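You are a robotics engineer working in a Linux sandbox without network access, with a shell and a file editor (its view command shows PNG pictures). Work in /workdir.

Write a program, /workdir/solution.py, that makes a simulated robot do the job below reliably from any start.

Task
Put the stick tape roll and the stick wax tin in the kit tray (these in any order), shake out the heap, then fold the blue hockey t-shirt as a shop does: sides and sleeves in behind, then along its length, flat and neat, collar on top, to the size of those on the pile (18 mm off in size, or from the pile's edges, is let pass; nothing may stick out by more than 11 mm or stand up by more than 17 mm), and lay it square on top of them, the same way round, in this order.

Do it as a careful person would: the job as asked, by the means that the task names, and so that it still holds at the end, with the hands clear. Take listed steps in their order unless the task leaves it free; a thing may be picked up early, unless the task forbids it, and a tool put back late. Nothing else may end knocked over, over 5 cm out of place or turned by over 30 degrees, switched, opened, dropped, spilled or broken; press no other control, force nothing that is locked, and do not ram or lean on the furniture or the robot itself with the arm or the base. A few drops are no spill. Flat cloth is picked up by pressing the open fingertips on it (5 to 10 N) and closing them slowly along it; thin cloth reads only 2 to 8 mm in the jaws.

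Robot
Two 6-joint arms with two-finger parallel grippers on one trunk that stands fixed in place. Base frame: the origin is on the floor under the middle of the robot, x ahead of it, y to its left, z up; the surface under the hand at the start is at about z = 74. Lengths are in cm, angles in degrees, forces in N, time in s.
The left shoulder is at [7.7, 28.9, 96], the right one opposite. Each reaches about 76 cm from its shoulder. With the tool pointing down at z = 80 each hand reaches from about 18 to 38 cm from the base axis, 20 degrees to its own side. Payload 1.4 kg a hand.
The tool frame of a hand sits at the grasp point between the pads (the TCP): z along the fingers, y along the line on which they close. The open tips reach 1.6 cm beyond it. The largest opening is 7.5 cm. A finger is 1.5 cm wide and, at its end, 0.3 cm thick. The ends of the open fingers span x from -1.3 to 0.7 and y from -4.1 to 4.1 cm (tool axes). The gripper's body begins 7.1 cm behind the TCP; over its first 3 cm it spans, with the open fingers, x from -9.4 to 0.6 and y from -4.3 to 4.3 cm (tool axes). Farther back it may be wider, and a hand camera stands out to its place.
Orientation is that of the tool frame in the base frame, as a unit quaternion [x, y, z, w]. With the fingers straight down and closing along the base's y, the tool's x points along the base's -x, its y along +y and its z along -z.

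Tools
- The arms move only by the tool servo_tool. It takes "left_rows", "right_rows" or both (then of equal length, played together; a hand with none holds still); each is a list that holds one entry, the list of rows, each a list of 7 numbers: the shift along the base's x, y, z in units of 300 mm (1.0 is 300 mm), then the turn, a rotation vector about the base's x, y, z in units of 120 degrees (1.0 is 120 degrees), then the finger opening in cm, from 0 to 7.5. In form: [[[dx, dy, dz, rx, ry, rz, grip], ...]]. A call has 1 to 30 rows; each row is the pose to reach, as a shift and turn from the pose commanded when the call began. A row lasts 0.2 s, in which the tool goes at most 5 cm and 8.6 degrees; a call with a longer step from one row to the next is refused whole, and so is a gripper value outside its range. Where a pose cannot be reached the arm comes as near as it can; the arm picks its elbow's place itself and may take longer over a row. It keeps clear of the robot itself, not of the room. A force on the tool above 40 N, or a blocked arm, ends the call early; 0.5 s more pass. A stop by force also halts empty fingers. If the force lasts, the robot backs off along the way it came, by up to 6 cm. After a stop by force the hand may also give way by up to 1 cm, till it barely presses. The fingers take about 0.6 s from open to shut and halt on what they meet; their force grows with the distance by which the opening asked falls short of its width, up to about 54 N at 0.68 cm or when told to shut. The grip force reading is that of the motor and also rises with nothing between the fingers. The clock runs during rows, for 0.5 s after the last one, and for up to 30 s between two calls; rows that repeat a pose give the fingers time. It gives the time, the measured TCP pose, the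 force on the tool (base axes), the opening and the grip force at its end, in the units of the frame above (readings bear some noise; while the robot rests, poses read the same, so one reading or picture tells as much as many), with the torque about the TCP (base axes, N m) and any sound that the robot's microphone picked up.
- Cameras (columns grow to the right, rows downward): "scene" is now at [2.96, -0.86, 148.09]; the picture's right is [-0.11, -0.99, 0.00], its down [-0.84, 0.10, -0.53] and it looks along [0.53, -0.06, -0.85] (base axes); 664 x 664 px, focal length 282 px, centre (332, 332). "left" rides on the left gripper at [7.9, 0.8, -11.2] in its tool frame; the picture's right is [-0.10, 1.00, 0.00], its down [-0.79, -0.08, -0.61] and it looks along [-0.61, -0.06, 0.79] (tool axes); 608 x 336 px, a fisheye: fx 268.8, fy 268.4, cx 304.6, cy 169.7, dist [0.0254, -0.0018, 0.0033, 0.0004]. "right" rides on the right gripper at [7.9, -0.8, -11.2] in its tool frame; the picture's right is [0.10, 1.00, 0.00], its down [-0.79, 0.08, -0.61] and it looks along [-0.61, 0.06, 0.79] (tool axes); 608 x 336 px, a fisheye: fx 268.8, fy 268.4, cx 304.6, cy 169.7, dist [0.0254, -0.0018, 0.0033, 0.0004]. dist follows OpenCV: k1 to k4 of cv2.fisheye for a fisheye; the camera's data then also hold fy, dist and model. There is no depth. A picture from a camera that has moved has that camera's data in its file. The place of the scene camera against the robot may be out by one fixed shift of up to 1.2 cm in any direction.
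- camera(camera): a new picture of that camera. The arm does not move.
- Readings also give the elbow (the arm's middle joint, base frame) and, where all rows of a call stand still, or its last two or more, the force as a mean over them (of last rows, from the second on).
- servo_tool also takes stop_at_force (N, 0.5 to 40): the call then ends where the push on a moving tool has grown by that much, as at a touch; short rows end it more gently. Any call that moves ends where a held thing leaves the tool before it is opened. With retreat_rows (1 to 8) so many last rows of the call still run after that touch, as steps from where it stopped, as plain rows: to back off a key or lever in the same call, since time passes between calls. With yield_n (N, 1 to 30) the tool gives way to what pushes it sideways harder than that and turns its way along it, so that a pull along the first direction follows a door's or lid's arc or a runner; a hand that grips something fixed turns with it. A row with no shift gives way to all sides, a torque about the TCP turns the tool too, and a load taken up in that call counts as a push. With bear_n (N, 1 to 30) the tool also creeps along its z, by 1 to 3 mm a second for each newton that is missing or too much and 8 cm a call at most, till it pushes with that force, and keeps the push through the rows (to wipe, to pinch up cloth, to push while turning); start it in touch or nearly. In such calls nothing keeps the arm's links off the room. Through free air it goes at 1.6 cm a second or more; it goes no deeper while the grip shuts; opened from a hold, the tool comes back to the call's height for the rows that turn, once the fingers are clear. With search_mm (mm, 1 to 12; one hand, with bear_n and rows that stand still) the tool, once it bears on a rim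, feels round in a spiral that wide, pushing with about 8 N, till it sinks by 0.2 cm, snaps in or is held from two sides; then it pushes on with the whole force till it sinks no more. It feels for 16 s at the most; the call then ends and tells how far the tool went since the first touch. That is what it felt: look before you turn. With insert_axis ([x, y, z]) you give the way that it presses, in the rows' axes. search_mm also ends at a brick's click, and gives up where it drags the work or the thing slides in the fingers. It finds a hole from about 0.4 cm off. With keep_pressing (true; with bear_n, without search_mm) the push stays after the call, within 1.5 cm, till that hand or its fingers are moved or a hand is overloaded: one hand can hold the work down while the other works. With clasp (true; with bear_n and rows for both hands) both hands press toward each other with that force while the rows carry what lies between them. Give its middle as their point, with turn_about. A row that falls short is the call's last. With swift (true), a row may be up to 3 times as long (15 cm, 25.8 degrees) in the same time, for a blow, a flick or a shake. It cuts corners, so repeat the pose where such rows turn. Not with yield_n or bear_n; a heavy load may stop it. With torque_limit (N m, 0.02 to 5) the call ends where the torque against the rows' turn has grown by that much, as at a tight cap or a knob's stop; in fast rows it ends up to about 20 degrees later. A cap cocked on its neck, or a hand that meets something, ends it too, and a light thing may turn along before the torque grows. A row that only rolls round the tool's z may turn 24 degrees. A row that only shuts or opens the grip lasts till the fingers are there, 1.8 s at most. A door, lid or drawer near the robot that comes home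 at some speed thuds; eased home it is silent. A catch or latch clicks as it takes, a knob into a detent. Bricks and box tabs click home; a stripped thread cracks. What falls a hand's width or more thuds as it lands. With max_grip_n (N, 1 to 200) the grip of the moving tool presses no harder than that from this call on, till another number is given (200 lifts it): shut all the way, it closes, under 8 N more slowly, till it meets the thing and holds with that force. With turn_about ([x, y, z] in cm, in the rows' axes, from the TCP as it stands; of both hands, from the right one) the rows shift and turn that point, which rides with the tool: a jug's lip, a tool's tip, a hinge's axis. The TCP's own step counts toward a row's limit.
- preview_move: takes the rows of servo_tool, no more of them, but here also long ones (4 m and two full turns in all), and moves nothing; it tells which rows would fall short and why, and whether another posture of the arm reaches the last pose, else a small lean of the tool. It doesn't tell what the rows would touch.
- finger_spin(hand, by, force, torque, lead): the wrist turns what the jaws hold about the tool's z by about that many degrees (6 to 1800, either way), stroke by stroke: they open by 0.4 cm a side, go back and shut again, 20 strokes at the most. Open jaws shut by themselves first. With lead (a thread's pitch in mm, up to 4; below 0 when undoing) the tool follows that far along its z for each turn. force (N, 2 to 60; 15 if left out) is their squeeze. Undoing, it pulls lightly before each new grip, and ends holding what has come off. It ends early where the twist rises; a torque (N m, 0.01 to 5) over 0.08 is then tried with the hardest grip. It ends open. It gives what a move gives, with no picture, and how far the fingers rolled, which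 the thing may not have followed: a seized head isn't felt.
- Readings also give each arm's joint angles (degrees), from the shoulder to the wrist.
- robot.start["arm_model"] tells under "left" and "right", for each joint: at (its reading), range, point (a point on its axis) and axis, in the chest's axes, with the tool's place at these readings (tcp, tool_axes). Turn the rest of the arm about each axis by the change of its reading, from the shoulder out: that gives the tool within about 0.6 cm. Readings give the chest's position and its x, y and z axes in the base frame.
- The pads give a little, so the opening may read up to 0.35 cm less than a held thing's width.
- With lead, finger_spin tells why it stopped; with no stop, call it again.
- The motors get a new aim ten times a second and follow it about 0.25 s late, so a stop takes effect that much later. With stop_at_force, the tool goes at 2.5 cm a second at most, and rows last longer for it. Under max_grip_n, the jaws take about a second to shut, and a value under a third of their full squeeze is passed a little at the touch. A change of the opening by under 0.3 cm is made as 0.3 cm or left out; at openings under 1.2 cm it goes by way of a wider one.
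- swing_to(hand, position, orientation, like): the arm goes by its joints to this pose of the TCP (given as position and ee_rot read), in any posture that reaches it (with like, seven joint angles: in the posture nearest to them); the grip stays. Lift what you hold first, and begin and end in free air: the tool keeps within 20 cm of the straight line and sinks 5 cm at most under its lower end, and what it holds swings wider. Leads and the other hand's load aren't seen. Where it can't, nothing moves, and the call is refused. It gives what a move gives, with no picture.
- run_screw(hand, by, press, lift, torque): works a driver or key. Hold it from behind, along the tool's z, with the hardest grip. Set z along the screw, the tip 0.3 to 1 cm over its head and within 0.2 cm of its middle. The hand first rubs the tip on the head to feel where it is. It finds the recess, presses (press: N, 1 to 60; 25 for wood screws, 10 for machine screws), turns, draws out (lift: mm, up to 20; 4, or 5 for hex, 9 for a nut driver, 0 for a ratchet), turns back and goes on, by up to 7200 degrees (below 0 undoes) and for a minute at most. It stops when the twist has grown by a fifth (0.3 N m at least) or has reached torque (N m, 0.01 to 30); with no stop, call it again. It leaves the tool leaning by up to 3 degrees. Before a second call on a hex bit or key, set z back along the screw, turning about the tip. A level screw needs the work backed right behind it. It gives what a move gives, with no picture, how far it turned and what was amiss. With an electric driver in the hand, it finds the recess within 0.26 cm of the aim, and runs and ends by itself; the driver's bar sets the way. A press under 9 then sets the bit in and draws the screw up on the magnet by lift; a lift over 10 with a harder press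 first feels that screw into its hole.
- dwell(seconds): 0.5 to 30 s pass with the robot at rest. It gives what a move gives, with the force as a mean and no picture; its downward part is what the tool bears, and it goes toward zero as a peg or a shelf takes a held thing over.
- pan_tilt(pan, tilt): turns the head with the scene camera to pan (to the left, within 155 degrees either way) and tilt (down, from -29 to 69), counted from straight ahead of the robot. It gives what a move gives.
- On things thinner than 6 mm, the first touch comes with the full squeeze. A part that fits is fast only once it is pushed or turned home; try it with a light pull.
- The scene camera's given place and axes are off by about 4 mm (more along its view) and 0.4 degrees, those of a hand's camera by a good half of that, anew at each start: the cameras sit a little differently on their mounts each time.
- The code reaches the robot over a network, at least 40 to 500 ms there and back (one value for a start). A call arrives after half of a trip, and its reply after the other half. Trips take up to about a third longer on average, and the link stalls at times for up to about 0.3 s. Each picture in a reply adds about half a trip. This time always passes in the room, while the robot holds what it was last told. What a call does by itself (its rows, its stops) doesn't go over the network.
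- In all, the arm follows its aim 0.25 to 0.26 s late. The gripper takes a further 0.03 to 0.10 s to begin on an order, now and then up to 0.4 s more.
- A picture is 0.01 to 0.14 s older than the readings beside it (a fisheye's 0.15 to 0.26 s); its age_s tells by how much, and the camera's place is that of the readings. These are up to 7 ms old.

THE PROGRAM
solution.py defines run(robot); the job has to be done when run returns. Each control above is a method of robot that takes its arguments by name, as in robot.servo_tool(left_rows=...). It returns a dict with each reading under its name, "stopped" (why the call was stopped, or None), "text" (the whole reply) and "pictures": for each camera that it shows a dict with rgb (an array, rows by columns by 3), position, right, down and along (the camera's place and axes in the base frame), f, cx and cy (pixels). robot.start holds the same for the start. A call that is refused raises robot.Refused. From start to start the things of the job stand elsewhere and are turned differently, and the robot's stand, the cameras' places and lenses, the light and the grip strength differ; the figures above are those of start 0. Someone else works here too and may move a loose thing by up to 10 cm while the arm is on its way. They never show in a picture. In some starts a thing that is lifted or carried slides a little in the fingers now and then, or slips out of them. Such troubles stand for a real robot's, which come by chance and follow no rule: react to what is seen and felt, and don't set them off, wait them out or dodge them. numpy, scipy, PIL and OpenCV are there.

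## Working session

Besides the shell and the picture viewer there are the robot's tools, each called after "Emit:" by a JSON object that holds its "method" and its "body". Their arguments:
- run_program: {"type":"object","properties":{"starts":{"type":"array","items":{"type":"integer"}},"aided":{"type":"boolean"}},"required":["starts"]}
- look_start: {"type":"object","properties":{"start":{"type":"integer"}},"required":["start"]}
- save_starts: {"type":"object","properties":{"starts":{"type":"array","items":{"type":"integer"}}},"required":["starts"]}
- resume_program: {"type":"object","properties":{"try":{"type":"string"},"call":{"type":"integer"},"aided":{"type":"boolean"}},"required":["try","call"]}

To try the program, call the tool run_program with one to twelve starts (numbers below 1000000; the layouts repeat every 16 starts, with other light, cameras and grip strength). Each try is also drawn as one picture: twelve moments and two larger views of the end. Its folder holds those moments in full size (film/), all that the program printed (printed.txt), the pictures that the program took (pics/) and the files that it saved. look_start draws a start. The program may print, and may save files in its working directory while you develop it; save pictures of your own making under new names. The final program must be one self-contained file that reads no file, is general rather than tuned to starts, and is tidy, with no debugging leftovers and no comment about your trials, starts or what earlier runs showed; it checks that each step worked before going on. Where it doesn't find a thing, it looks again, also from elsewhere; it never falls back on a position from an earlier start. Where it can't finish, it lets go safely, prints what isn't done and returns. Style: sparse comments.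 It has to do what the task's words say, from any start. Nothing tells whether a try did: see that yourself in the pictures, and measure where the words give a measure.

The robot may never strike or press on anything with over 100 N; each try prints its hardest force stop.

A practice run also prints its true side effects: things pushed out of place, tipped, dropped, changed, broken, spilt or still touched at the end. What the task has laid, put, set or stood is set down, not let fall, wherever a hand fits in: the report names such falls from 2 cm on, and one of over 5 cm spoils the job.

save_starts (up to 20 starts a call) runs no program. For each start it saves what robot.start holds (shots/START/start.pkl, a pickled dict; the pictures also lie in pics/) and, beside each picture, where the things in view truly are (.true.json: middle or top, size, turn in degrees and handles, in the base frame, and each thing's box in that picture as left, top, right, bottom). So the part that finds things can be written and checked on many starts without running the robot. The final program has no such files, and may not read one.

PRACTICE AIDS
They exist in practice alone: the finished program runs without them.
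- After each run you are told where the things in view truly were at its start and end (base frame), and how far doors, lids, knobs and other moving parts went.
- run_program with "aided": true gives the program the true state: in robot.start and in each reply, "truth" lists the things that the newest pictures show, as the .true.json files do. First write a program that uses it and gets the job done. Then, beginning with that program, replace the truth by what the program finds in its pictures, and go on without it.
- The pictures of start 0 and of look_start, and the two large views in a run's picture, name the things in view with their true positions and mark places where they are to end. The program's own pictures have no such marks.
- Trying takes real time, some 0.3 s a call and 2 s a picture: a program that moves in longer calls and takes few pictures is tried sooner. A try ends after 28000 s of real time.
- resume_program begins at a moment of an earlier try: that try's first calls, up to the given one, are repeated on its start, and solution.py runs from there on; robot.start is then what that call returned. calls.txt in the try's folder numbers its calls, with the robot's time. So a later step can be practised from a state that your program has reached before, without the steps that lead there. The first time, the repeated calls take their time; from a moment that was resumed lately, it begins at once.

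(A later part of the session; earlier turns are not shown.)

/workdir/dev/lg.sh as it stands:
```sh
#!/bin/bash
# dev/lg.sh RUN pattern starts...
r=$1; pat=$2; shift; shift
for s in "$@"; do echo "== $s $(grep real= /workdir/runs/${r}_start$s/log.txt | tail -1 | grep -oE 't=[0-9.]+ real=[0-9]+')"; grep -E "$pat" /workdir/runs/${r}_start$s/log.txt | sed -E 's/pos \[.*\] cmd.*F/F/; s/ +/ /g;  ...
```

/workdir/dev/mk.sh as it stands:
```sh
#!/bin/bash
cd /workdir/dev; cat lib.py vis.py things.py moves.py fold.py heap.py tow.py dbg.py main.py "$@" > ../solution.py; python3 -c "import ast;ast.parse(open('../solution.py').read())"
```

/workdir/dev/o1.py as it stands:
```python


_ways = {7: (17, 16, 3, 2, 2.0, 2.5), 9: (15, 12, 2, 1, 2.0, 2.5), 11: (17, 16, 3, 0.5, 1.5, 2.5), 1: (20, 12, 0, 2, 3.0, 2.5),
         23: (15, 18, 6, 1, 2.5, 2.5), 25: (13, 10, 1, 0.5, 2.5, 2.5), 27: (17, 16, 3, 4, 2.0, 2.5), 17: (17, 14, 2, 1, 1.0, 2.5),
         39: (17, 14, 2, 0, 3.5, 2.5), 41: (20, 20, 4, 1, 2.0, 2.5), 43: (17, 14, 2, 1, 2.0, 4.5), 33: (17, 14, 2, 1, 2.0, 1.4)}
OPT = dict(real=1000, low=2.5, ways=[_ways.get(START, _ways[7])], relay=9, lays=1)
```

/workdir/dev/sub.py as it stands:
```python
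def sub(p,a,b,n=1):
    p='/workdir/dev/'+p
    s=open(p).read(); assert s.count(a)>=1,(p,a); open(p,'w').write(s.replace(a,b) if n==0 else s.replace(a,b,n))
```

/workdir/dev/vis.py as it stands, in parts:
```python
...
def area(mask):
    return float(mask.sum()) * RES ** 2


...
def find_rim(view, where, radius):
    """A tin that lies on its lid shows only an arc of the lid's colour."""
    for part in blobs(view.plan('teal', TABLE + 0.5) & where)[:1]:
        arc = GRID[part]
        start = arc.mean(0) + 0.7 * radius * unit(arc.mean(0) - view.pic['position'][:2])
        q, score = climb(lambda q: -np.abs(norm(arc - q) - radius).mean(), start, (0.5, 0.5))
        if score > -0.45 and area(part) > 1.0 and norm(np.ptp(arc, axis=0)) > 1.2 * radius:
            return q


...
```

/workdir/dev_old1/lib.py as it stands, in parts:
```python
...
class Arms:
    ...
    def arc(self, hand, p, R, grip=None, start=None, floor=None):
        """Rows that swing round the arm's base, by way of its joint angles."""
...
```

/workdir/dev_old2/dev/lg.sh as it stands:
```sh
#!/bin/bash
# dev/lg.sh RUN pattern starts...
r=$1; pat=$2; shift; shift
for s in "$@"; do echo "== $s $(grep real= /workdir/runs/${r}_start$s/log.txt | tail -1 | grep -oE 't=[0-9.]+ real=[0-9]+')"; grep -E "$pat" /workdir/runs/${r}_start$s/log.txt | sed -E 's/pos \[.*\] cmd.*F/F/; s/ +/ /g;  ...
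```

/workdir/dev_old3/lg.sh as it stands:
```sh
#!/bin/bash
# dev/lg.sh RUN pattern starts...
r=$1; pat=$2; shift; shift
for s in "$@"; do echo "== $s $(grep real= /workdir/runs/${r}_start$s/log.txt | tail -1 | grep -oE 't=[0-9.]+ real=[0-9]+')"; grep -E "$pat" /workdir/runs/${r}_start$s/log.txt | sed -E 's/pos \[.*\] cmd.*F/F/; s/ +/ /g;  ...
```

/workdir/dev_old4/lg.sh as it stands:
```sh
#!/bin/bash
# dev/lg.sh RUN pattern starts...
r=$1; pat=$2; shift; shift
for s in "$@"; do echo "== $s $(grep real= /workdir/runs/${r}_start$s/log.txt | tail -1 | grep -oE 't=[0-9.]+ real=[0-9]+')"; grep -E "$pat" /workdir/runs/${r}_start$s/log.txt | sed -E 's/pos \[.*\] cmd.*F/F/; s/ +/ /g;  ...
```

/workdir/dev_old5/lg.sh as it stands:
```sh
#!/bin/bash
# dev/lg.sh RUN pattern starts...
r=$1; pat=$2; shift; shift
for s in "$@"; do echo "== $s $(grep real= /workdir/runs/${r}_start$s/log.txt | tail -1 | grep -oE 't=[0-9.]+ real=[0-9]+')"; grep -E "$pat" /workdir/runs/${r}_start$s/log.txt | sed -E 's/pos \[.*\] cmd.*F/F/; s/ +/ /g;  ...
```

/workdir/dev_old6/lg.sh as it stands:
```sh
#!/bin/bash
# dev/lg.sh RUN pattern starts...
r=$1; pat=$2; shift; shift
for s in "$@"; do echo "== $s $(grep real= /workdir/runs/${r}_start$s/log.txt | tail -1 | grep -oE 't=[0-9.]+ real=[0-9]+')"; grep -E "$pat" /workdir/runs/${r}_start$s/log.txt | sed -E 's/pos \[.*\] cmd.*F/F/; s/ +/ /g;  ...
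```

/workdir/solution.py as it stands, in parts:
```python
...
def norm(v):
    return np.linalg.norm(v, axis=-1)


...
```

View /workdir/v/b.png

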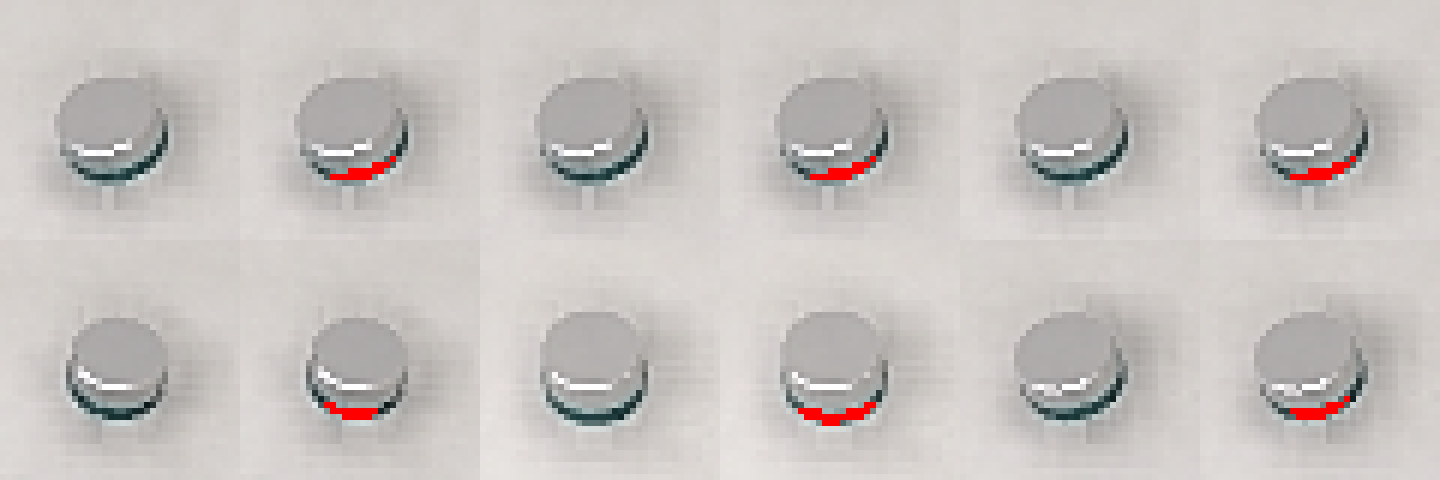

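```bash
cd /workdir/dev; python3 - <<'EOF'
from sub import sub
sub('vis.py',"start = arc.mean(0) + 0.7 * radius","start = arc.mean(0) + 0.85 * radius")
sub('vis.py',"-np.abs(norm(arc - q) - radius).mean(), start","-np.abs(norm(arc - q) - radius).mean() - 0.03 * norm(q - start) ** 2, start")
sub('vis.py',"area(part) > 1.0 and norm(np.ptp(arc, axis=0)) > 1.2 * radius","area(part) > 0.8")
EOF
./mk.sh o1.py; cd ..; sed -i 's/real=1000/real=100/' solution.py; timeout 400 python3 dev/mock.py 7 2>&1 | tail -5; grep -E 'Error|File|!|TROUBLE|WAY|yoke|laid|MARK' runs/mock_start7/log.txt | tail -20 | cut -c1-200; dev/mk.sh o1.py
```

```text
start 7 time 73 real 9
MARK lay_again 7
MARK lay_again 23
   ! force []
  PTS yoke t=47 hR(26.6,-19.7,74.2) hL(26.1,16.8,74.2) sL(41.0,24.1,90.4) sR(41.2,-24.4,90.4) nk(41.1,-2.1,77.9) top 91.0
WAY (17, 16, 3, 2, 2.0, 2.5)
  PTS yoke2 t=50 hR(26.6,-19.7,74.2) hL(26.1,16.8,74.2) sL(27.5,23.7,74.8) sR(27.7,-25.8,74.2) nk(34.7,-1.9,74.2) top 76.1
yoke     t=50.2 real=7 left tip [26.9 21.7 76.1] cmd [26.9 21.7 76.1] F [0, 0, 0] w 0.35 gf 50 
yoke     t=50.2 real=7 right tip [ 27.1 -25.7  76.1] cmd [ 27.1 -25.7  76.1] F [0, 0, 0] w 0.35 gf 50 
  PTS laid t=54 hR(30.8,-20.2,74.2) hL(26.5,15.6,74.2) sL(61.6,24.1,75.4) sR(61.8,-27.1,74.2) nk(58.2,-2.0,74.2) top 76.1
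laid     t=54.2 real=8 left tip [60.7 21.7 76.1] cmd [60.7 21.7 76.1] F [0, 0, 0] w 0.35 gf 50 
laid     t=54.2 real=8 right tip [ 60.9 -25.7  76.1] cmd [ 60.9 -25.7  76.1] F [0, 0, 0] w 0.35 gf 50 
MARK lay_again 52
```

```bash
cd /workdir; ls runs | tail -5; tail -5 solution.py
```

```text
mock_start5
mock_start6
mock_start7
mock_start8
mock_start9

_ways = {7: (17, 16, 3, 2, 2.0, 2.5), 9: (15, 12, 2, 1, 2.0, 2.5), 11: (17, 16, 3, 0.5, 1.5, 2.5), 1: (20, 12, 0, 2, 3.0, 2.5),
         23: (15, 18, 6, 1, 2.5, 2.5), 25: (13, 10, 1, 0.5, 2.5, 2.5), 27: (17, 16, 3, 4, 2.0, 2.5), 17: (17, 14, 2, 1, 1.0, 2.5),
         39: (17, 14, 2, 0, 3.5, 2.5), 41: (20, 20, 4, 1, 2.0, 2.5), 43: (17, 14, 2, 1, 2.0, 4.5), 33: (17, 14, 2, 1, 2.0, 1.4)}
OPT = dict(real=1000, low=2.5, ways=[_ways.get(START, _ways[7])], relay=9, lays=1)
```

Emit:
{"method": "run_program", "body": {"starts": [7,9,11,1,23,25,27,17,39,41,43,33], "aided": true}}

```text
start 7: the program crashed; ended at 155 s after 115 calls; force stops 0; side effects: none; picture: runs/025_start7/film.png
truly, at the start (base frame, cm): stick tape roll middle [38.3, 30.4, 75.2], turned -95.0 degrees; tray top [56.7, 25.1, 74.4], turned -120.0 degrees; stick wax tin middle [33.3, 20.3, 75.2], turned -127.0 degrees; blue hockey t-shirt middle [51.5, -13.6, 74.2], its own corners (two of the hem, then the upper outer ends) [[24.7, -30.6, 74.2], [26.5, 5.8, 74.2], [65.5, 13.1, 74.3], [62.8, -41.7, 74.3]], the middle of its top edge [73.9, -14.7, 74.2], 100% lying open; kit tray middle [56.7, 25.1, 75.7], turned -120.0 degrees
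truly, at the end (base frame, cm): stick tape roll middle [59.2, 25.8, 75.6], turned -101.0 degrees; tray top [56.4, 26.9, 74.4], turned -116.0 degrees; stick wax tin middle [52.7, 29.0, 75.6], turned -110.0 degrees; blue hockey t-shirt middle [48.9, -1.3, 74.6], its own corners (two of the hem, then the upper outer ends) [[27.2, -20.7, 74.2], [25.1, 15.7, 74.5], [56.6, 19.4, 74.4], [63.8, -25.2, 74.2]], the middle of its top edge [50.3, -1.1, 74.2], 73% lying open; folded red t-shirt middle [58.1, -62.1, 77.1], turned -109.0 degrees; folded grey t-shirt middle [58.0, -61.6, 75.0], turned -111.0 degrees; kit tray middle [56.4, 26.9, 75.7], turned -116.0 degrees
Traceback (most recent call last):
  File "solution.py", line 2039, in run
    log('HOME', bring_tray(A, [A.tray_home]))
                ~~~~~~~~~~^^^^^^^^^^^^^^^^^^
  File "solution.py", line 987, in bring_tray
    A.tray = look_for(A, lambda view: find_tray(view, on_table(A)))
             ~~~~~~~~^^^^^^^^^^^^^^^^^^^^^^^^^^^^^^^^^^^^^^^^^^^^^^
  File "solution.py", line 826, in look_for
    found = find(A.scene())
                 ~~~~~~~^^
  File "solution.py", line 381, in scene
    view = View(self.picture('scene'), arms={h: self.pose(h) for h in SIDE}, white=self.white.get('scene'))
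                ~~~~~~~~~~~~^^^^^^^^^
  File "solution.py", line 376, in picture
    reply = self.robot.camera(camera=camera)
  File "solution.py", line 1921, in call
    raise TimeUp()
<run_path>.TimeUp

During handling of the above exception, another exception occurred:

Traceback (most recent call last):
  File "solution.py", line 2043, in run
    facts(A, 'fail', True)
    ~~~~~^^^^^^^^^^^^^^^^^
  File "solution.py", line 1897, in facts
    A.picture('scene')
    ~~~~~~~~~^^^^^^^^^
  File "solution.py", line 376, in picture
    reply = self.robot.camera(camera=camera)
  File "solution.py", line 1921, in call
    raise TimeUp()
<run_path>.TimeUp

start 9: the program ran to its end; ended at 154 s after 119 calls; force stops 0; side effects: none; picture: runs/025_start9/film.png
truly, at the start (base frame, cm): stick tape roll middle [30.9, 19.3, 75.2], turned -74.0 degrees; tray top [59.4, 25.3, 74.4], turned -113.0 degrees; stick wax tin middle [38.6, 11.0, 75.2], turned -91.0 degrees; blue hockey t-shirt middle [51.8, -17.5, 74.2], its own corners (two of the hem, then the upper outer ends) [[24.6, -33.9, 74.2], [27.1, 2.5, 74.3], [66.3, 9.0, 74.3], [62.6, -45.7, 74.3]], the middle of its top edge [74.1, -19.0, 74.2], 100% lying open; kit tray middle [59.4, 25.3, 75.7], turned -113.0 degrees
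truly, at the end (base frame, cm): stick tape roll middle [62.6, 26.0, 75.6], turned -54.0 degrees; tray top [59.3, 26.7, 74.4], turned -108.0 degrees; stick wax tin middle [56.4, 28.1, 75.6], turned -61.0 degrees; blue hockey t-shirt middle [34.3, -2.9, 73.1], its own corners (two of the hem, then the upper outer ends) [[20.9, -19.9, 60.8], [20.1, 15.0, 62.2], [42.4, 22.8, 74.2], [45.4, -27.8, 74.1]], the middle of its top edge [35.2, -1.9, 74.2], 51% lying open; folded red t-shirt middle [53.3, -64.3, 77.1], turned -91.0 degrees; folded grey t-shirt middle [53.0, -64.1, 75.0], turned -94.0 degrees

start 11: the program ran to its end; ended at 176 s after 122 calls; force stops 0; side effects: none; picture: runs/025_start11/film.png
truly, at the start (base frame, cm): stick tape roll middle [37.1, 20.5, 75.2], turned 50.0 degrees; tray top [56.3, 17.5, 74.4], turned -108.0 degrees; stick wax tin middle [30.3, 7.7, 75.2], turned 60.0 degrees; blue hockey t-shirt middle [51.1, -21.8, 74.2], its own corners (two of the hem, then the upper outer ends) [[24.6, -39.3, 74.2], [25.7, -2.8, 74.3], [64.6, 5.2, 74.3], [62.9, -49.7, 74.3]], the middle of its top edge [73.5, -22.5, 74.2], 100% lying open
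truly, at the end (base frame, cm): stick tape roll middle [52.2, 19.0, 75.6], turned 42.0 degrees; tray top [56.7, 18.2, 74.4], turned -108.0 degrees; stick wax tin middle [59.2, 16.9, 75.6], turned 91.0 degrees; blue hockey t-shirt middle [49.8, -5.7, 74.7], its own corners (two of the hem, then the upper outer ends) [[25.3, -21.3, 74.2], [28.7, 15.0, 74.4], [59.1, 10.4, 75.5], [62.1, -29.0, 74.1]], the middle of its top edge [51.9, -4.4, 74.2], 71% lying open; folded red t-shirt middle [40.8, -61.0, 77.1], turned -90.0 degrees; folded grey t-shirt middle [40.5, -60.8, 75.0], turned -93.0 degrees
Trying again: the tape roll is not where it was

start 1: the program ran to its end; ended at 256 s after 164 calls; force stops 0; side effects: none; picture: runs/025_start1/film.png
truly, at the start (base frame, cm): stick tape roll middle [41.0, 16.4, 75.2], turned -103.0 degrees; tray top [61.0, 10.6, 74.4], turned -61.0 degrees; stick wax tin middle [39.8, 4.1, 75.2], turned -100.0 degrees; blue hockey t-shirt middle [52.4, -29.2, 74.2], its own corners (two of the hem, then the upper outer ends) [[26.3, -47.3, 74.2], [26.5, -10.8, 74.3], [65.2, -1.9, 74.3], [64.9, -56.7, 74.3]], the middle of its top edge [74.8, -29.4, 74.2], 100% lying open
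truly, at the end (base frame, cm): stick tape roll middle [64.3, 12.2, 75.6], turned -97.0 degrees; tray top [62.1, 10.8, 74.4], turned -59.0 degrees; stick wax tin middle [58.0, 8.3, 75.6], turned -85.0 degrees; blue hockey t-shirt middle [47.1, -4.5, 74.8], its own corners (two of the hem, then the upper outer ends) [[21.5, -6.9, 75.4], [24.0, 2.7, 76.2], [62.0, -7.0, 74.5], [60.0, -4.6, 77.0]], the middle of its top edge [68.8, -4.1, 74.2], 48% lying open; folded red t-shirt middle [45.4, -72.9, 77.1], turned -63.0 degrees; folded grey t-shirt middle [45.1, -72.6, 75.0], turned -66.0 degrees
Trying again: a finger came down on the tray

start 23: the program ran to its end; ended at 254 s after 157 calls; force stops 0; side effects: none; picture: runs/025_start23/film.png
truly, at the start (base frame, cm): stick tape roll middle [38.3, 30.4, 75.2], turned -95.0 degrees; tray top [56.7, 25.1, 74.4], turned -120.0 degrees; stick wax tin middle [33.4, 20.3, 75.2], turned -127.0 degrees; blue hockey t-shirt middle [51.5, -13.7, 74.2], its own corners (two of the hem, then the upper outer ends) [[24.7, -30.6, 74.2], [26.5, 5.8, 74.2], [65.5, 13.1, 74.3], [62.8, -41.7, 74.3]], the middle of its top edge [73.9, -14.8, 74.2], 100% lying open; kit tray middle [56.7, 25.1, 75.7], turned -120.0 degrees
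truly, at the end (base frame, cm): stick tape roll middle [59.3, 26.1, 75.6], turned -102.0 degrees; tray top [57.1, 27.4, 74.4], turned -116.0 degrees; stick wax tin middle [53.2, 29.3, 75.6], turned -108.0 degrees; blue hockey t-shirt middle [34.8, 8.4, 75.5], its own corners (two of the hem, then the upper outer ends) [[31.7, 14.5, 74.1], [32.8, 33.8, 74.1], [35.3, 3.9, 74.1], [39.2, -14.5, 74.3]], the middle of its top edge [36.4, -3.9, 74.2], 40% lying open; folded red t-shirt middle [58.1, -62.1, 77.1], turned -109.0 degrees; folded grey t-shirt middle [57.9, -61.7, 75.0], turned -111.0 degrees; kit tray middle [57.1, 27.4, 75.7], turned -116.0 degrees

start 25: the program ran to its end; ended at 209 s after 141 calls; force stops 0; side effects: none; picture: runs/025_start25/film.png
truly, at the start (base frame, cm): stick tape roll middle [30.9, 19.3, 75.2], turned -74.0 degrees; tray top [59.4, 25.3, 74.4], turned -113.0 degrees; stick wax tin middle [38.6, 11.0, 75.2], turned -91.0 degrees; blue hockey t-shirt middle [51.8, -17.5, 74.2], its own corners (two of the hem, then the upper outer ends) [[24.6, -33.9, 74.2], [27.1, 2.5, 74.3], [66.3, 9.0, 74.3], [62.6, -45.7, 74.3]], the middle of its top edge [74.1, -19.0, 74.2], 100% lying open; kit tray middle [59.4, 25.3, 75.7], turned -113.0 degrees
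truly, at the end (base frame, cm): stick tape roll middle [62.3, 27.2, 75.6], turned -50.0 degrees; tray top [59.5, 27.6, 74.4], turned -108.0 degrees; stick wax tin middle [56.6, 29.5, 75.6], turned -62.0 degrees; blue hockey t-shirt middle [38.8, 9.1, 75.3], its own corners (two of the hem, then the upper outer ends) [[38.2, -14.4, 74.2], [39.2, 6.1, 74.1], [33.8, 35.9, 76.0], [45.1, -11.4, 74.2]], the middle of its top edge [41.2, 13.7, 74.2], 39% lying open; folded red t-shirt middle [53.3, -64.3, 77.1], turned -91.0 degrees; folded grey t-shirt middle [53.0, -64.1, 75.0], turned -94.0 degrees

start 27: the program ran to its end; ended at 186 s after 130 calls; force stops 0; side effects: none; picture: runs/025_start27/film.png
truly, at the start (base frame, cm): stick tape roll middle [37.1, 20.5, 75.2], turned 50.0 degrees; tray top [56.3, 17.5, 74.4], turned -108.0 degrees; stick wax tin middle [30.3, 7.7, 75.2], turned 60.0 degrees; blue hockey t-shirt middle [51.1, -21.8, 74.2], its own corners (two of the hem, then the upper outer ends) [[24.6, -39.3, 74.2], [25.7, -2.8, 74.3], [64.6, 5.2, 74.3], [62.9, -49.7, 74.3]], the middle of its top edge [73.5, -22.5, 74.2], 100% lying open; kit tray middle [56.3, 17.5, 75.7], turned -108.0 degrees
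truly, at the end (base frame, cm): stick tape roll middle [59.4, 16.9, 75.6], turned 50.0 degrees; tray top [57.1, 18.1, 74.4], turned -109.0 degrees; stick wax tin middle [53.4, 19.7, 75.6], turned 85.0 degrees; blue hockey t-shirt middle [36.8, 9.8, 75.9], its own corners (two of the hem, then the upper outer ends) [[37.3, -11.8, 74.2], [33.4, 8.6, 74.2], [33.9, 36.3, 74.1], [35.4, -13.1, 74.5]], the middle of its top edge [40.1, 11.9, 75.8], 31% lying open; folded red t-shirt middle [40.8, -61.0, 77.1], turned -90.0 degrees; folded grey t-shirt middle [40.5, -60.8, 75.0], turned -93.0 degrees

start 17: the program ran to its end; ended at 251 s after 159 calls; force stops 0; side effects: none; picture: runs/025_start17/film.png
truly, at the start (base frame, cm): stick tape roll middle [41.0, 16.4, 75.2], turned -103.0 degrees; tray top [61.0, 10.6, 74.4], turned -61.0 degrees; stick wax tin middle [39.8, 4.1, 75.2], turned -100.0 degrees; blue hockey t-shirt middle [52.4, -29.2, 74.2], its own corners (two of the hem, then the upper outer ends) [[26.3, -47.3, 74.2], [26.5, -10.8, 74.3], [65.2, -1.9, 74.3], [64.9, -56.7, 74.3]], the middle of its top edge [74.8, -29.4, 74.2], 100% lying open; kit tray middle [61.0, 10.6, 75.7], turned -61.0 degrees
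truly, at the end (base frame, cm): stick tape roll middle [58.2, 9.2, 75.6], turned -53.0 degrees; tray top [61.2, 10.7, 74.4], turned -62.0 degrees; stick wax tin middle [64.3, 12.2, 75.6], turned -35.0 degrees; blue hockey t-shirt middle [39.6, 8.7, 75.6], its own corners (two of the hem, then the upper outer ends) [[34.1, 33.3, 74.9], [28.6, 8.2, 74.2], [37.7, -5.4, 74.1], [41.3, 6.6, 74.1]], the middle of its top edge [42.3, -6.5, 76.0], 37% lying open; folded red t-shirt middle [45.4, -72.9, 77.1], turned -63.0 degrees; folded grey t-shirt middle [45.1, -72.6, 75.0], turned -66.0 degrees

start 39: the program ran to its end; ended at 220 s after 138 calls; force stops 0; side effects: none; picture: runs/025_start39/film.png
truly, at the start (base frame, cm): stick tape roll middle [38.3, 30.4, 75.2], turned -95.0 degrees; tray top [56.7, 25.1, 74.4], turned -120.0 degrees; stick wax tin middle [33.4, 20.3, 75.2], turned -127.0 degrees; blue hockey t-shirt middle [51.5, -13.7, 74.2], its own corners (two of the hem, then the upper outer ends) [[24.7, -30.6, 74.2], [26.5, 5.8, 74.2], [65.5, 13.1, 74.3], [62.8, -41.7, 74.3]], the middle of its top edge [73.9, -14.8, 74.2], 100% lying open; kit tray middle [56.7, 25.1, 75.7], turned -120.0 degrees
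truly, at the end (base frame, cm): stick tape roll middle [59.3, 26.4, 75.6], turned -102.0 degrees; tray top [56.8, 27.6, 74.4], turned -116.0 degrees; stick wax tin middle [53.0, 29.6, 75.6], turned -108.0 degrees; blue hockey t-shirt middle [37.0, -17.1, 77.2], its own corners (two of the hem, then the upper outer ends) [[36.9, -13.4, 77.1], [43.2, -16.7, 74.2], [36.7, -11.9, 76.5], [32.0, -25.2, 74.2]], the middle of its top edge [39.8, -8.8, 74.2], 18% lying open; folded red t-shirt middle [58.1, -62.1, 77.1], turned -109.0 degrees; folded grey t-shirt middle [57.9, -61.7, 75.0], turned -111.0 degrees; kit tray middle [56.8, 27.6, 75.7], turned -116.0 degrees

start 41: the program ran to its end; ended at 159 s after 120 calls; force stops 0; side effects: none; picture: runs/025_start41/film.png
truly, at the start (base frame, cm): stick tape roll middle [30.9, 19.3, 75.2], turned -74.0 degrees; tray top [59.4, 25.3, 74.4], turned -113.0 degrees; stick wax tin middle [38.6, 11.0, 75.2], turned -91.0 degrees; blue hockey t-shirt middle [51.8, -17.5, 74.2], its own corners (two of the hem, then the upper outer ends) [[24.6, -33.9, 74.2], [27.1, 2.5, 74.3], [66.3, 9.0, 74.3], [62.6, -45.7, 74.3]], the middle of its top edge [74.1, -19.0, 74.2], 100% lying open
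truly, at the end (base frame, cm): stick tape roll middle [62.8, 26.4, 75.6], turned -52.0 degrees; tray top [59.2, 27.0, 74.4], turned -108.0 degrees; stick wax tin middle [56.2, 28.7, 75.6], turned -60.0 degrees; blue hockey t-shirt middle [37.9, 0.5, 74.8], its own corners (two of the hem, then the upper outer ends) [[21.4, -18.2, 73.1], [21.8, 17.8, 73.3], [42.8, 27.1, 74.1], [46.3, -24.9, 74.1]], the middle of its top edge [36.8, 0.2, 75.0], 55% lying open; folded red t-shirt middle [53.3, -64.3, 77.1], turned -91.0 degrees; folded grey t-shirt middle [53.0, -64.1, 75.0], turned -94.0 degrees

start 43: the program ran to its end; ended at 199 s after 128 calls; force stops 0; side effects: none; picture: runs/025_start43/film.png
truly, at the start (base frame, cm): stick tape roll middle [37.1, 20.5, 75.2], turned 50.0 degrees; tray top [56.3, 17.5, 74.4], turned -108.0 degrees; stick wax tin middle [30.3, 7.7, 75.2], turned 60.0 degrees; blue hockey t-shirt middle [51.1, -21.8, 74.2], its own corners (two of the hem, then the upper outer ends) [[24.6, -39.3, 74.2], [25.7, -2.8, 74.3], [64.6, 5.2, 74.3], [62.9, -49.7, 74.3]], the middle of its top edge [73.5, -22.5, 74.2], 100% lying open; kit tray middle [56.3, 17.5, 75.7], turned -108.0 degrees
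truly, at the end (base frame, cm): stick tape roll middle [59.3, 17.4, 75.6], turned 53.0 degrees; tray top [56.9, 18.3, 74.4], turned -108.0 degrees; stick wax tin middle [52.6, 19.9, 75.6], turned 90.0 degrees; blue hockey t-shirt middle [36.5, 9.5, 75.5], its own corners (two of the hem, then the upper outer ends) [[38.4, -9.3, 74.2], [43.3, 7.2, 74.2], [34.4, 36.9, 74.1], [34.6, -13.3, 74.7]], the middle of its top edge [44.4, 12.2, 75.4], 37% lying open; folded red t-shirt middle [40.8, -61.0, 77.1], turned -90.0 degrees; folded grey t-shirt middle [40.5, -60.8, 75.0], turned -93.0 degrees

start 33: the program ran to its end; ended at 240 s after 156 calls; force stops 0; side effects: none; picture: runs/025_start33/film.png
truly, at the start (base frame, cm): stick tape roll middle [41.0, 16.4, 75.2], turned -103.0 degrees; tray top [61.0, 10.6, 74.4], turned -61.0 degrees; stick wax tin middle [39.8, 4.1, 75.2], turned -100.0 degrees; blue hockey t-shirt middle [52.4, -29.2, 74.2], its own corners (two of the hem, then the upper outer ends) [[26.3, -47.3, 74.2], [26.5, -10.8, 74.3], [65.2, -1.9, 74.3], [64.9, -56.7, 74.3]], the middle of its top edge [74.8, -29.4, 74.2], 100% lying open
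truly, at the end (base frame, cm): stick tape roll middle [63.6, 13.2, 75.6], turned -96.0 degrees; tray top [61.4, 11.2, 74.4], turned -60.0 degrees; stick wax tin middle [57.6, 9.3, 75.6], turned -87.0 degrees; blue hockey t-shirt middle [46.5, -4.4, 74.7], its own corners (two of the hem, then the upper outer ends) [[21.6, -7.3, 75.7], [23.6, 3.8, 76.7], [59.4, -10.7, 75.4], [58.1, -2.2, 76.8]], the middle of its top edge [68.5, -4.5, 74.2], 52% lying open; folded red t-shirt middle [45.4, -72.9, 77.1], turned -63.0 degrees; folded grey t-shirt middle [45.1, -72.6, 75.0], turned -66.0 degrees
Trying again: a finger came down on the tray
```

Emit:
{"method": "run_program", "body": {"starts": [100], "aided": true}}

```text
start 100: the program ran to its end; ended at 0 s after 0 calls; force stops 0; side effects: none; picture: runs/026_start100/film.png
truly, at the start (base frame, cm): stick tape roll middle [44.8, 32.4, 75.2], turned -88.0 degrees; tray top [53.6, 17.0, 74.4], turned -104.0 degrees; stick wax tin middle [27.9, 17.0, 75.2], turned -88.0 degrees; blue hockey t-shirt middle [52.2, -19.3, 74.2], its own corners (two of the hem, then the upper outer ends) [[25.8, -36.9, 74.2], [26.7, -0.4, 74.3], [65.6, 7.8, 74.3], [64.2, -47.1, 74.3]], the middle of its top edge [74.6, -19.9, 74.2], 100% lying open; kit tray middle [53.6, 17.0, 75.7], turned -104.0 degrees
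truly, at the end (base frame, cm): stick tape roll middle [44.8, 32.4, 75.2], turned -88.0 degrees; tray top [53.6, 17.0, 74.4], turned -104.0 degrees; stick wax tin middle [27.9, 17.0, 75.2], turned -88.0 degrees; blue hockey t-shirt middle [52.2, -19.3, 74.2], its own corners (two of the hem, then the upper outer ends) [[25.8, -36.9, 74.2], [26.7, -0.4, 74.3], [65.6, 7.8, 74.3], [64.2, -47.1, 74.3]], the middle of its top edge [74.6, -19.9, 74.2], 100% lying open; kit tray middle [53.6, 17.0, 75.7], turned -104.0 degrees
```

```bash
cd /workdir; grep -h WALL runs/025_start7/log.txt runs/026_start100/log.txt; W=150 dev/lg.sh 025 'MARK|TROUBLE|TAUT|WAY|PTS (yoke|laid|mid)|^FIT 0' 7 9 11 1 23 25 27 17 39 41 43 33
```

```text
WALL 1798360490.03
WALL 1798362536.11
== 7 t=149.2 real=1031
FIT 0 [ 26.8 -11.5] -2.5 0.21
MARK lay_again 47
FIT 0 [ 26.8 -11.5] -2.5 0.21
MARK lay_again 66
TAUT 54.07 True 0.21 0.27
 PTS yoke t=120 hR(21.5,-20.2,65.6) hL(21.5,15.2,66.5) sL(42.0,24.5,88.8) sR(43.6,-29.3,89.1) nk(40.2,-3.2,80.6) top 92.4
WAY (17, 16, 3, 2, 2.0, 2.5)
 PTS yoke2 t=124 hR(22.2,-20.5,62.9) hL(21.9,15.1,64.0) sL(28.9,24.2,75.4) sR(29.1,-29.8,74.7) nk(35.0,-3.5,74.3) top 78.4
 PTS mid t=126 hR(22.0,-20.7,63.0) hL(21.8,14.8,63.2) sL(44.1,24.0,74.6) sR(46.7,-28.3,74.4) nk(36.0,-3.0,74.4) top 78.2
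 PTS laid t=129 hR(25.5,-20.8,74.2) hL(25.9,15.6,74.5) sL(59.8,24.4,74.5) sR(62.9,-28.2,74.6) nk(50.4,-3.0,74.2) top 77.7
FIT 0 [19.7 -1.8] 3.0 1.71
MARK lay_again 101
== 9 t=148.6 real=1105
FIT 0 [ 26. -15.1] -3.5 0.21
MARK lay_again 47
FIT 0 [ 26. -15.1] -3.5 0.21
MARK lay_again 63
TAUT 54.15 True 0.26 0.22
 PTS yoke t=123 hR(20.3,-20.4,60.7) hL(20.8,15.0,61.2) sL(34.9,24.7,86.7) sR(37.5,-28.6,85.2) nk(36.1,-2.8,78.3) top 90.2
WAY (15, 12, 2, 1, 2.0, 2.5)
 PTS yoke2 t=126 hR(22.3,-20.7,44.3) hL(22.3,14.8,44.7) sL(25.2,24.9,74.1) sR(27.1,-30.4,74.2) nk(33.2,-3.0,74.2) top 78.1
== 11 t=169.6 real=980
TROUBLE the tape roll is not where it was
FIT 0 [ 25.3 -21.3] -1.5 0.24
MARK lay_again 58
FIT 0 [ 25.3 -21.3] -1.5 0.24
MARK lay_again 74
TAUT 55.18 True 0.2 0.23
 PTS yoke t=139 hR(21.7,-21.1,65.1) hL(21.3,14.0,65.8) sL(41.5,24.9,90.4) sR(42.1,-29.4,88.8) nk(40.5,-2.7,81.5) top 92.3
WAY (17, 16, 3, 0.5, 1.5, 2.5)
 PTS yoke2 t=143 hR(21.7,-21.1,62.2) hL(22.0,14.0,63.6) sL(27.6,25.3,74.6) sR(28.6,-30.7,74.8) nk(34.5,-3.2,75.3) top 77.6
 PTS mid t=146 hR(21.8,-21.4,62.6) hL(21.8,13.8,63.2) sL(44.6,24.9,74.9) sR(45.5,-29.8,74.1) nk(41.0,-1.6,74.2) top 77.5
 PTS laid t=149 hR(26.0,-21.4,74.2) hL(27.3,14.9,74.6) sL(61.3,24.6,75.4) sR(62.1,-29.1,74.2) nk(52.5,-2.9,74.2) top 77.5
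FIT 0 [18. -4.2] 0.0 1.85
MARK shake_out 107
== 1 t=249.6 real=1533
FIT 0 [ 27.1 -28.8] 0.25 0.25
MARK fold_first_side 52
FIT 0 [ 27.1 -28.8] 0.25 0.25
MARK fold_first_side 68
MARK fold_second_side 99
TROUBLE a finger came down on the tray
== 23 t=247.9 real=1848
FIT 0 [ 25.1 -12.5] -2.5 0.26
MARK lay_again 47
FIT 0 [ 25.1 -12.5] -2.5 0.27
MARK lay_again 63
TAUT 57.89 False 0.25 0.29
TAUT 57.8 False 0.25 0.3
== 25 t=202.7 real=1512
FIT 0 [ 25.7 -16.4] -4.0 0.25
MARK lay_again 47
FIT 0 [ 25.7 -16.4] -4.0 0.25
MARK lay_again 66
TAUT 52.53 True 0.34 0.22
== 27 t=180.2 real=1353
FIT 0 [ 25.1 -20.6] -1.75 0.2
MARK lay_again 47
FIT 0 [ 25.1 -20.6] -1.75 0.2
MARK lay_again 63
TAUT 52.51 True 0.38 0.2
== 17 t=244.1 real=1670
FIT 0 [ 27.3 -29.1] -0.5 0.32
MARK fold_first_side 71
MARK fold_second_side 102
== 39 t=214.9 real=1450
FIT 0 [ 25.7 -13.5] -2.75 0.28
MARK lay_again 47
FIT 0 [ 25.7 -13.5] -3.0 0.28
MARK lay_again 66
TAUT 58.68 False 0.25 0.15
TAUT 58.51 False 0.22 0.15
== 41 t=153.6 real=1107
FIT 0 [ 26.5 -15.9] -4.25 0.2
MARK lay_again 47
FIT 0 [ 26.5 -15.8] -4.25 0.21
MARK lay_again 63
TAUT 54.95 True 0.24 0.2
 PTS yoke t=128 hR(21.5,-18.6,72.1) hL(22.0,17.2,74.0) sL(44.6,25.5,92.9) sR(46.3,-27.9,92.6) nk(45.7,-2.2,85.0) top 95.6
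WAY (20, 20, 4, 1, 2.0, 2.5)
 PTS yoke2 t=132 hR(21.3,-18.7,71.8) hL(22.0,17.2,73.9) sL(26.5,25.5,74.7) sR(29.2,-28.3,74.6) nk(34.8,-2.3,75.2) top 77.8
== 43 t=192.7 real=1388
FIT 0 [ 24.8 -21.4] -1.5 0.22
MARK lay_again 47
FIT 0 [ 24.9 -21.2] -1.75 0.21
MARK lay_again 63
TAUT 51.79 True 0.36 0.19
== 33 t=233.5 real=1362
FIT 0 [ 26. -28.] -0.5 0.3
MARK fold_first_side 52
FIT 0 [ 26. -28.] -0.5 0.3
MARK fold_first_side 68
MARK fold_second_side 98
TROUBLE a finger came down on the tray
```

```bash
cd /workdir; for s in 25 27 9 39; do echo == $s; awk '/TAUT/{c++} c>=1' runs/025_start$s/log.txt | head -12 | cut -c1-170; done; R=runs/025_start; RES=0.2 BOX="(12,80,-40,38)" python3 dev/show.py 4 $(for s in 7 11; do ls ${R}$s/tags/*{yoke,yoke2,mid,laid}_scene.png | sort; done) $(ls ${R}9/tags/*yoke*_scene.png ${R}41/tags/*yoke*_scene.png)
```

```text
== 25
TAUT 52.53 True 0.34 0.22
TIME UP
tray at (array([62.4, 35.9]), np.float64(0.5)) [{'name': 'tray', 'top': [62.2, 36.4, 74.4], 'size': [12.4, 17.4], 'yaw': -89.0}]
TRAY [62.4 35.9] 0.5 to [59.6 24.8] -22.5 grip [56.9 29.6] 0.5 [52.2 21.2] -22.5 pitch 6 cost 10.82
  seen [-0.1  1.2] miss [ 1.2  0.6 -3.1]
  seen [-0.   1.1] miss [ 0.2 -0.   0.2]
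wall     t=200.6 real=1506 left tip [57.1 30.8 75.9] cmd [56.7 30.1 75.2] F [2.2, 1.2, 2.3] w 0.27 gf 51.6 
slid     t=202.7 real=1512 left tip [52.6 22.9 75.9] cmd [51.9 21.6 75.2] F [5.1, 0.0, 7.9] w 0.27 gf 50.8 
tray at (array([59.8, 27.1]), np.float64(-17.5)) [{'name': 'tray', 'top': [59.5, 27.6, 74.4], 'size': [12.4, 17.4], 'yaw': -108.0}]
HOME True
== 27
TAUT 52.51 True 0.38 0.2
TIME UP
tray at (array([62. , 35.5]), np.float64(-1.0)) [{'name': 'tray', 'top': [61.6, 34.9, 74.4], 'size': [12.4, 17.4], 'yaw': -91.0}]
TRAY [62.  35.5] -1.0 to [56.8 18. ] -18.0 grip [56.3 29.4] -1.0 [49.6 13.8] -18.0 pitch 6 cost 14.68
  seen [-0.4 -0.6] miss [ 0.2  0.  -2.9]
  seen [-0.4 -0.5] miss [-0.2  0.  -0.3]
wall     t=177.6 real=1347 left tip [55.9 28.8 75.5] cmd [55.8 28.5 75. ] F [1.8, 0.1, 3.3] w 0.26 gf 55.6 
slid     t=180.2 real=1353 left tip [49.6 13.8 75.6] cmd [49.1 12.9 75. ] F [3.5, 0.3, 3.8] w 0.26 gf 56.0 
tray at (array([57.4, 18.6]), np.float64(-19.0)) [{'name': 'tray', 'top': [57.1, 18.1, 74.4], 'size': [12.4, 17.4], 'yaw': -109.0}]
HOME True
== 9
TAUT 54.15 True 0.26 0.22
  PTS taut t=118 hR(44.8,-22.3,86.2) hL(46.2,13.2,85.2) sL(50.4,23.7,115.8) sR(54.2,-28.8,118.3) nk(51.3,-3.6,107.6) top 120.8
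  PTS yoke t=123 hR(20.3,-20.4,60.7) hL(20.8,15.0,61.2) sL(34.9,24.7,86.7) sR(37.5,-28.6,85.2) nk(36.1,-2.8,78.3) top 90.2
WAY (15, 12, 2, 1, 2.0, 2.5)
  PTS yoke2 t=126 hR(22.3,-20.7,44.3) hL(22.3,14.8,44.7) sL(25.2,24.9,74.1) sR(27.1,-30.4,74.2) nk(33.2,-3.0,74.2) top 78.1
yoke     t=125.8 real=994 left tip [24.8 24.8 76.8] cmd [24.9 24.6 76. ] F [1.8, -3.9, -1.2] w 0.24 gf 20.4 
yoke     t=125.8 real=994 right tip [ 24.2 -28.3  75.9] cmd [ 24.5 -28.6  75.8] F [1.6, 3.0, -1.0] w 0.22 gf 31.7 
TIME UP
tray at (array([62.3, 35.5]), np.float64(1.0)) [{'name': 'tray', 'top': [61.9, 34.2, 74.4], 'size': [12.4, 17.4], 'yaw': -89.0}]
TRAY [62.3 35.5] 1.0 to [59.7 26.4] -22.5 grip [56.9 29.2] 1.0 [52.3 22.8] -22.5 pitch 9 cost 14.45
  seen [-0.5 -1.1] miss [-0.3 -0.7 -3.3]
  seen [-0.4 -1.5] miss [ 0.1 -0.4 -0. ]
== 39
TAUT 58.68 False 0.25 0.15
  PTS taut t=123 hR(45.9,-20.8,82.2) hL(46.3,14.7,81.4) sL(50.6,24.6,117.3) sR(51.6,-27.8,118.4) nk(53.9,-2.4,108.3) top 118.7
TAUT 58.51 False 0.22 0.15
  PTS taut t=133 hR(45.8,-19.9,82.3) hL(46.4,15.3,81.9) sL(49.9,25.6,117.5) sR(50.8,-27.4,118.3) nk(53.0,-1.7,108.8) top 118.6
  PTS across t=139 hR(57.2,-20.9,74.2) hL(57.8,14.7,74.7) sL(27.4,25.1,77.1) sR(28.1,-28.8,77.4) nk(33.8,-2.7,75.1) top 79.6
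ACROSS misfit 2.98 print 0.0 held [  1.   17.3  37.9 -28. ] [([26.0, 29.0], -3.0), ([58.0, 12.0], 17.5), ([26.0, -31.0], -3.0), ([44.0, 1.0], -10.4)] hands [26.3 24.9] [ 
CHOICE left [58.2 12.8] corner
  PTS change t=145 hR(58.4,-20.9,74.2) hL(56.4,14.7,74.7) sL(24.0,20.8,75.7) sR(28.6,-29.1,77.2) nk(34.4,-4.7,74.7) top 78.8
CHANGE left shift 0 [58.2 12.8] [ 24.5  20.2  27.2 -32.2  56.8  12.8  30.2  15.8  32.2 -29.2]
  outline left at [55.1 11.3] was [-0.1  1. ] now [0.8 0.8] misfit 0.11 pitch -6.0 yaw -127.84
  outline left at [55.1 11.3] was [0.8 0.8] now [0.  1.3] misfit 0.13 pitch -6.0 yaw -127.84
touch    t=156.9 real=1072 left tip [56.2 11.8 74.5] cmd [56.1 11.8 74.5] F [-3.4, 0.2, 7.1] w 3.01 gf 0.0 
```

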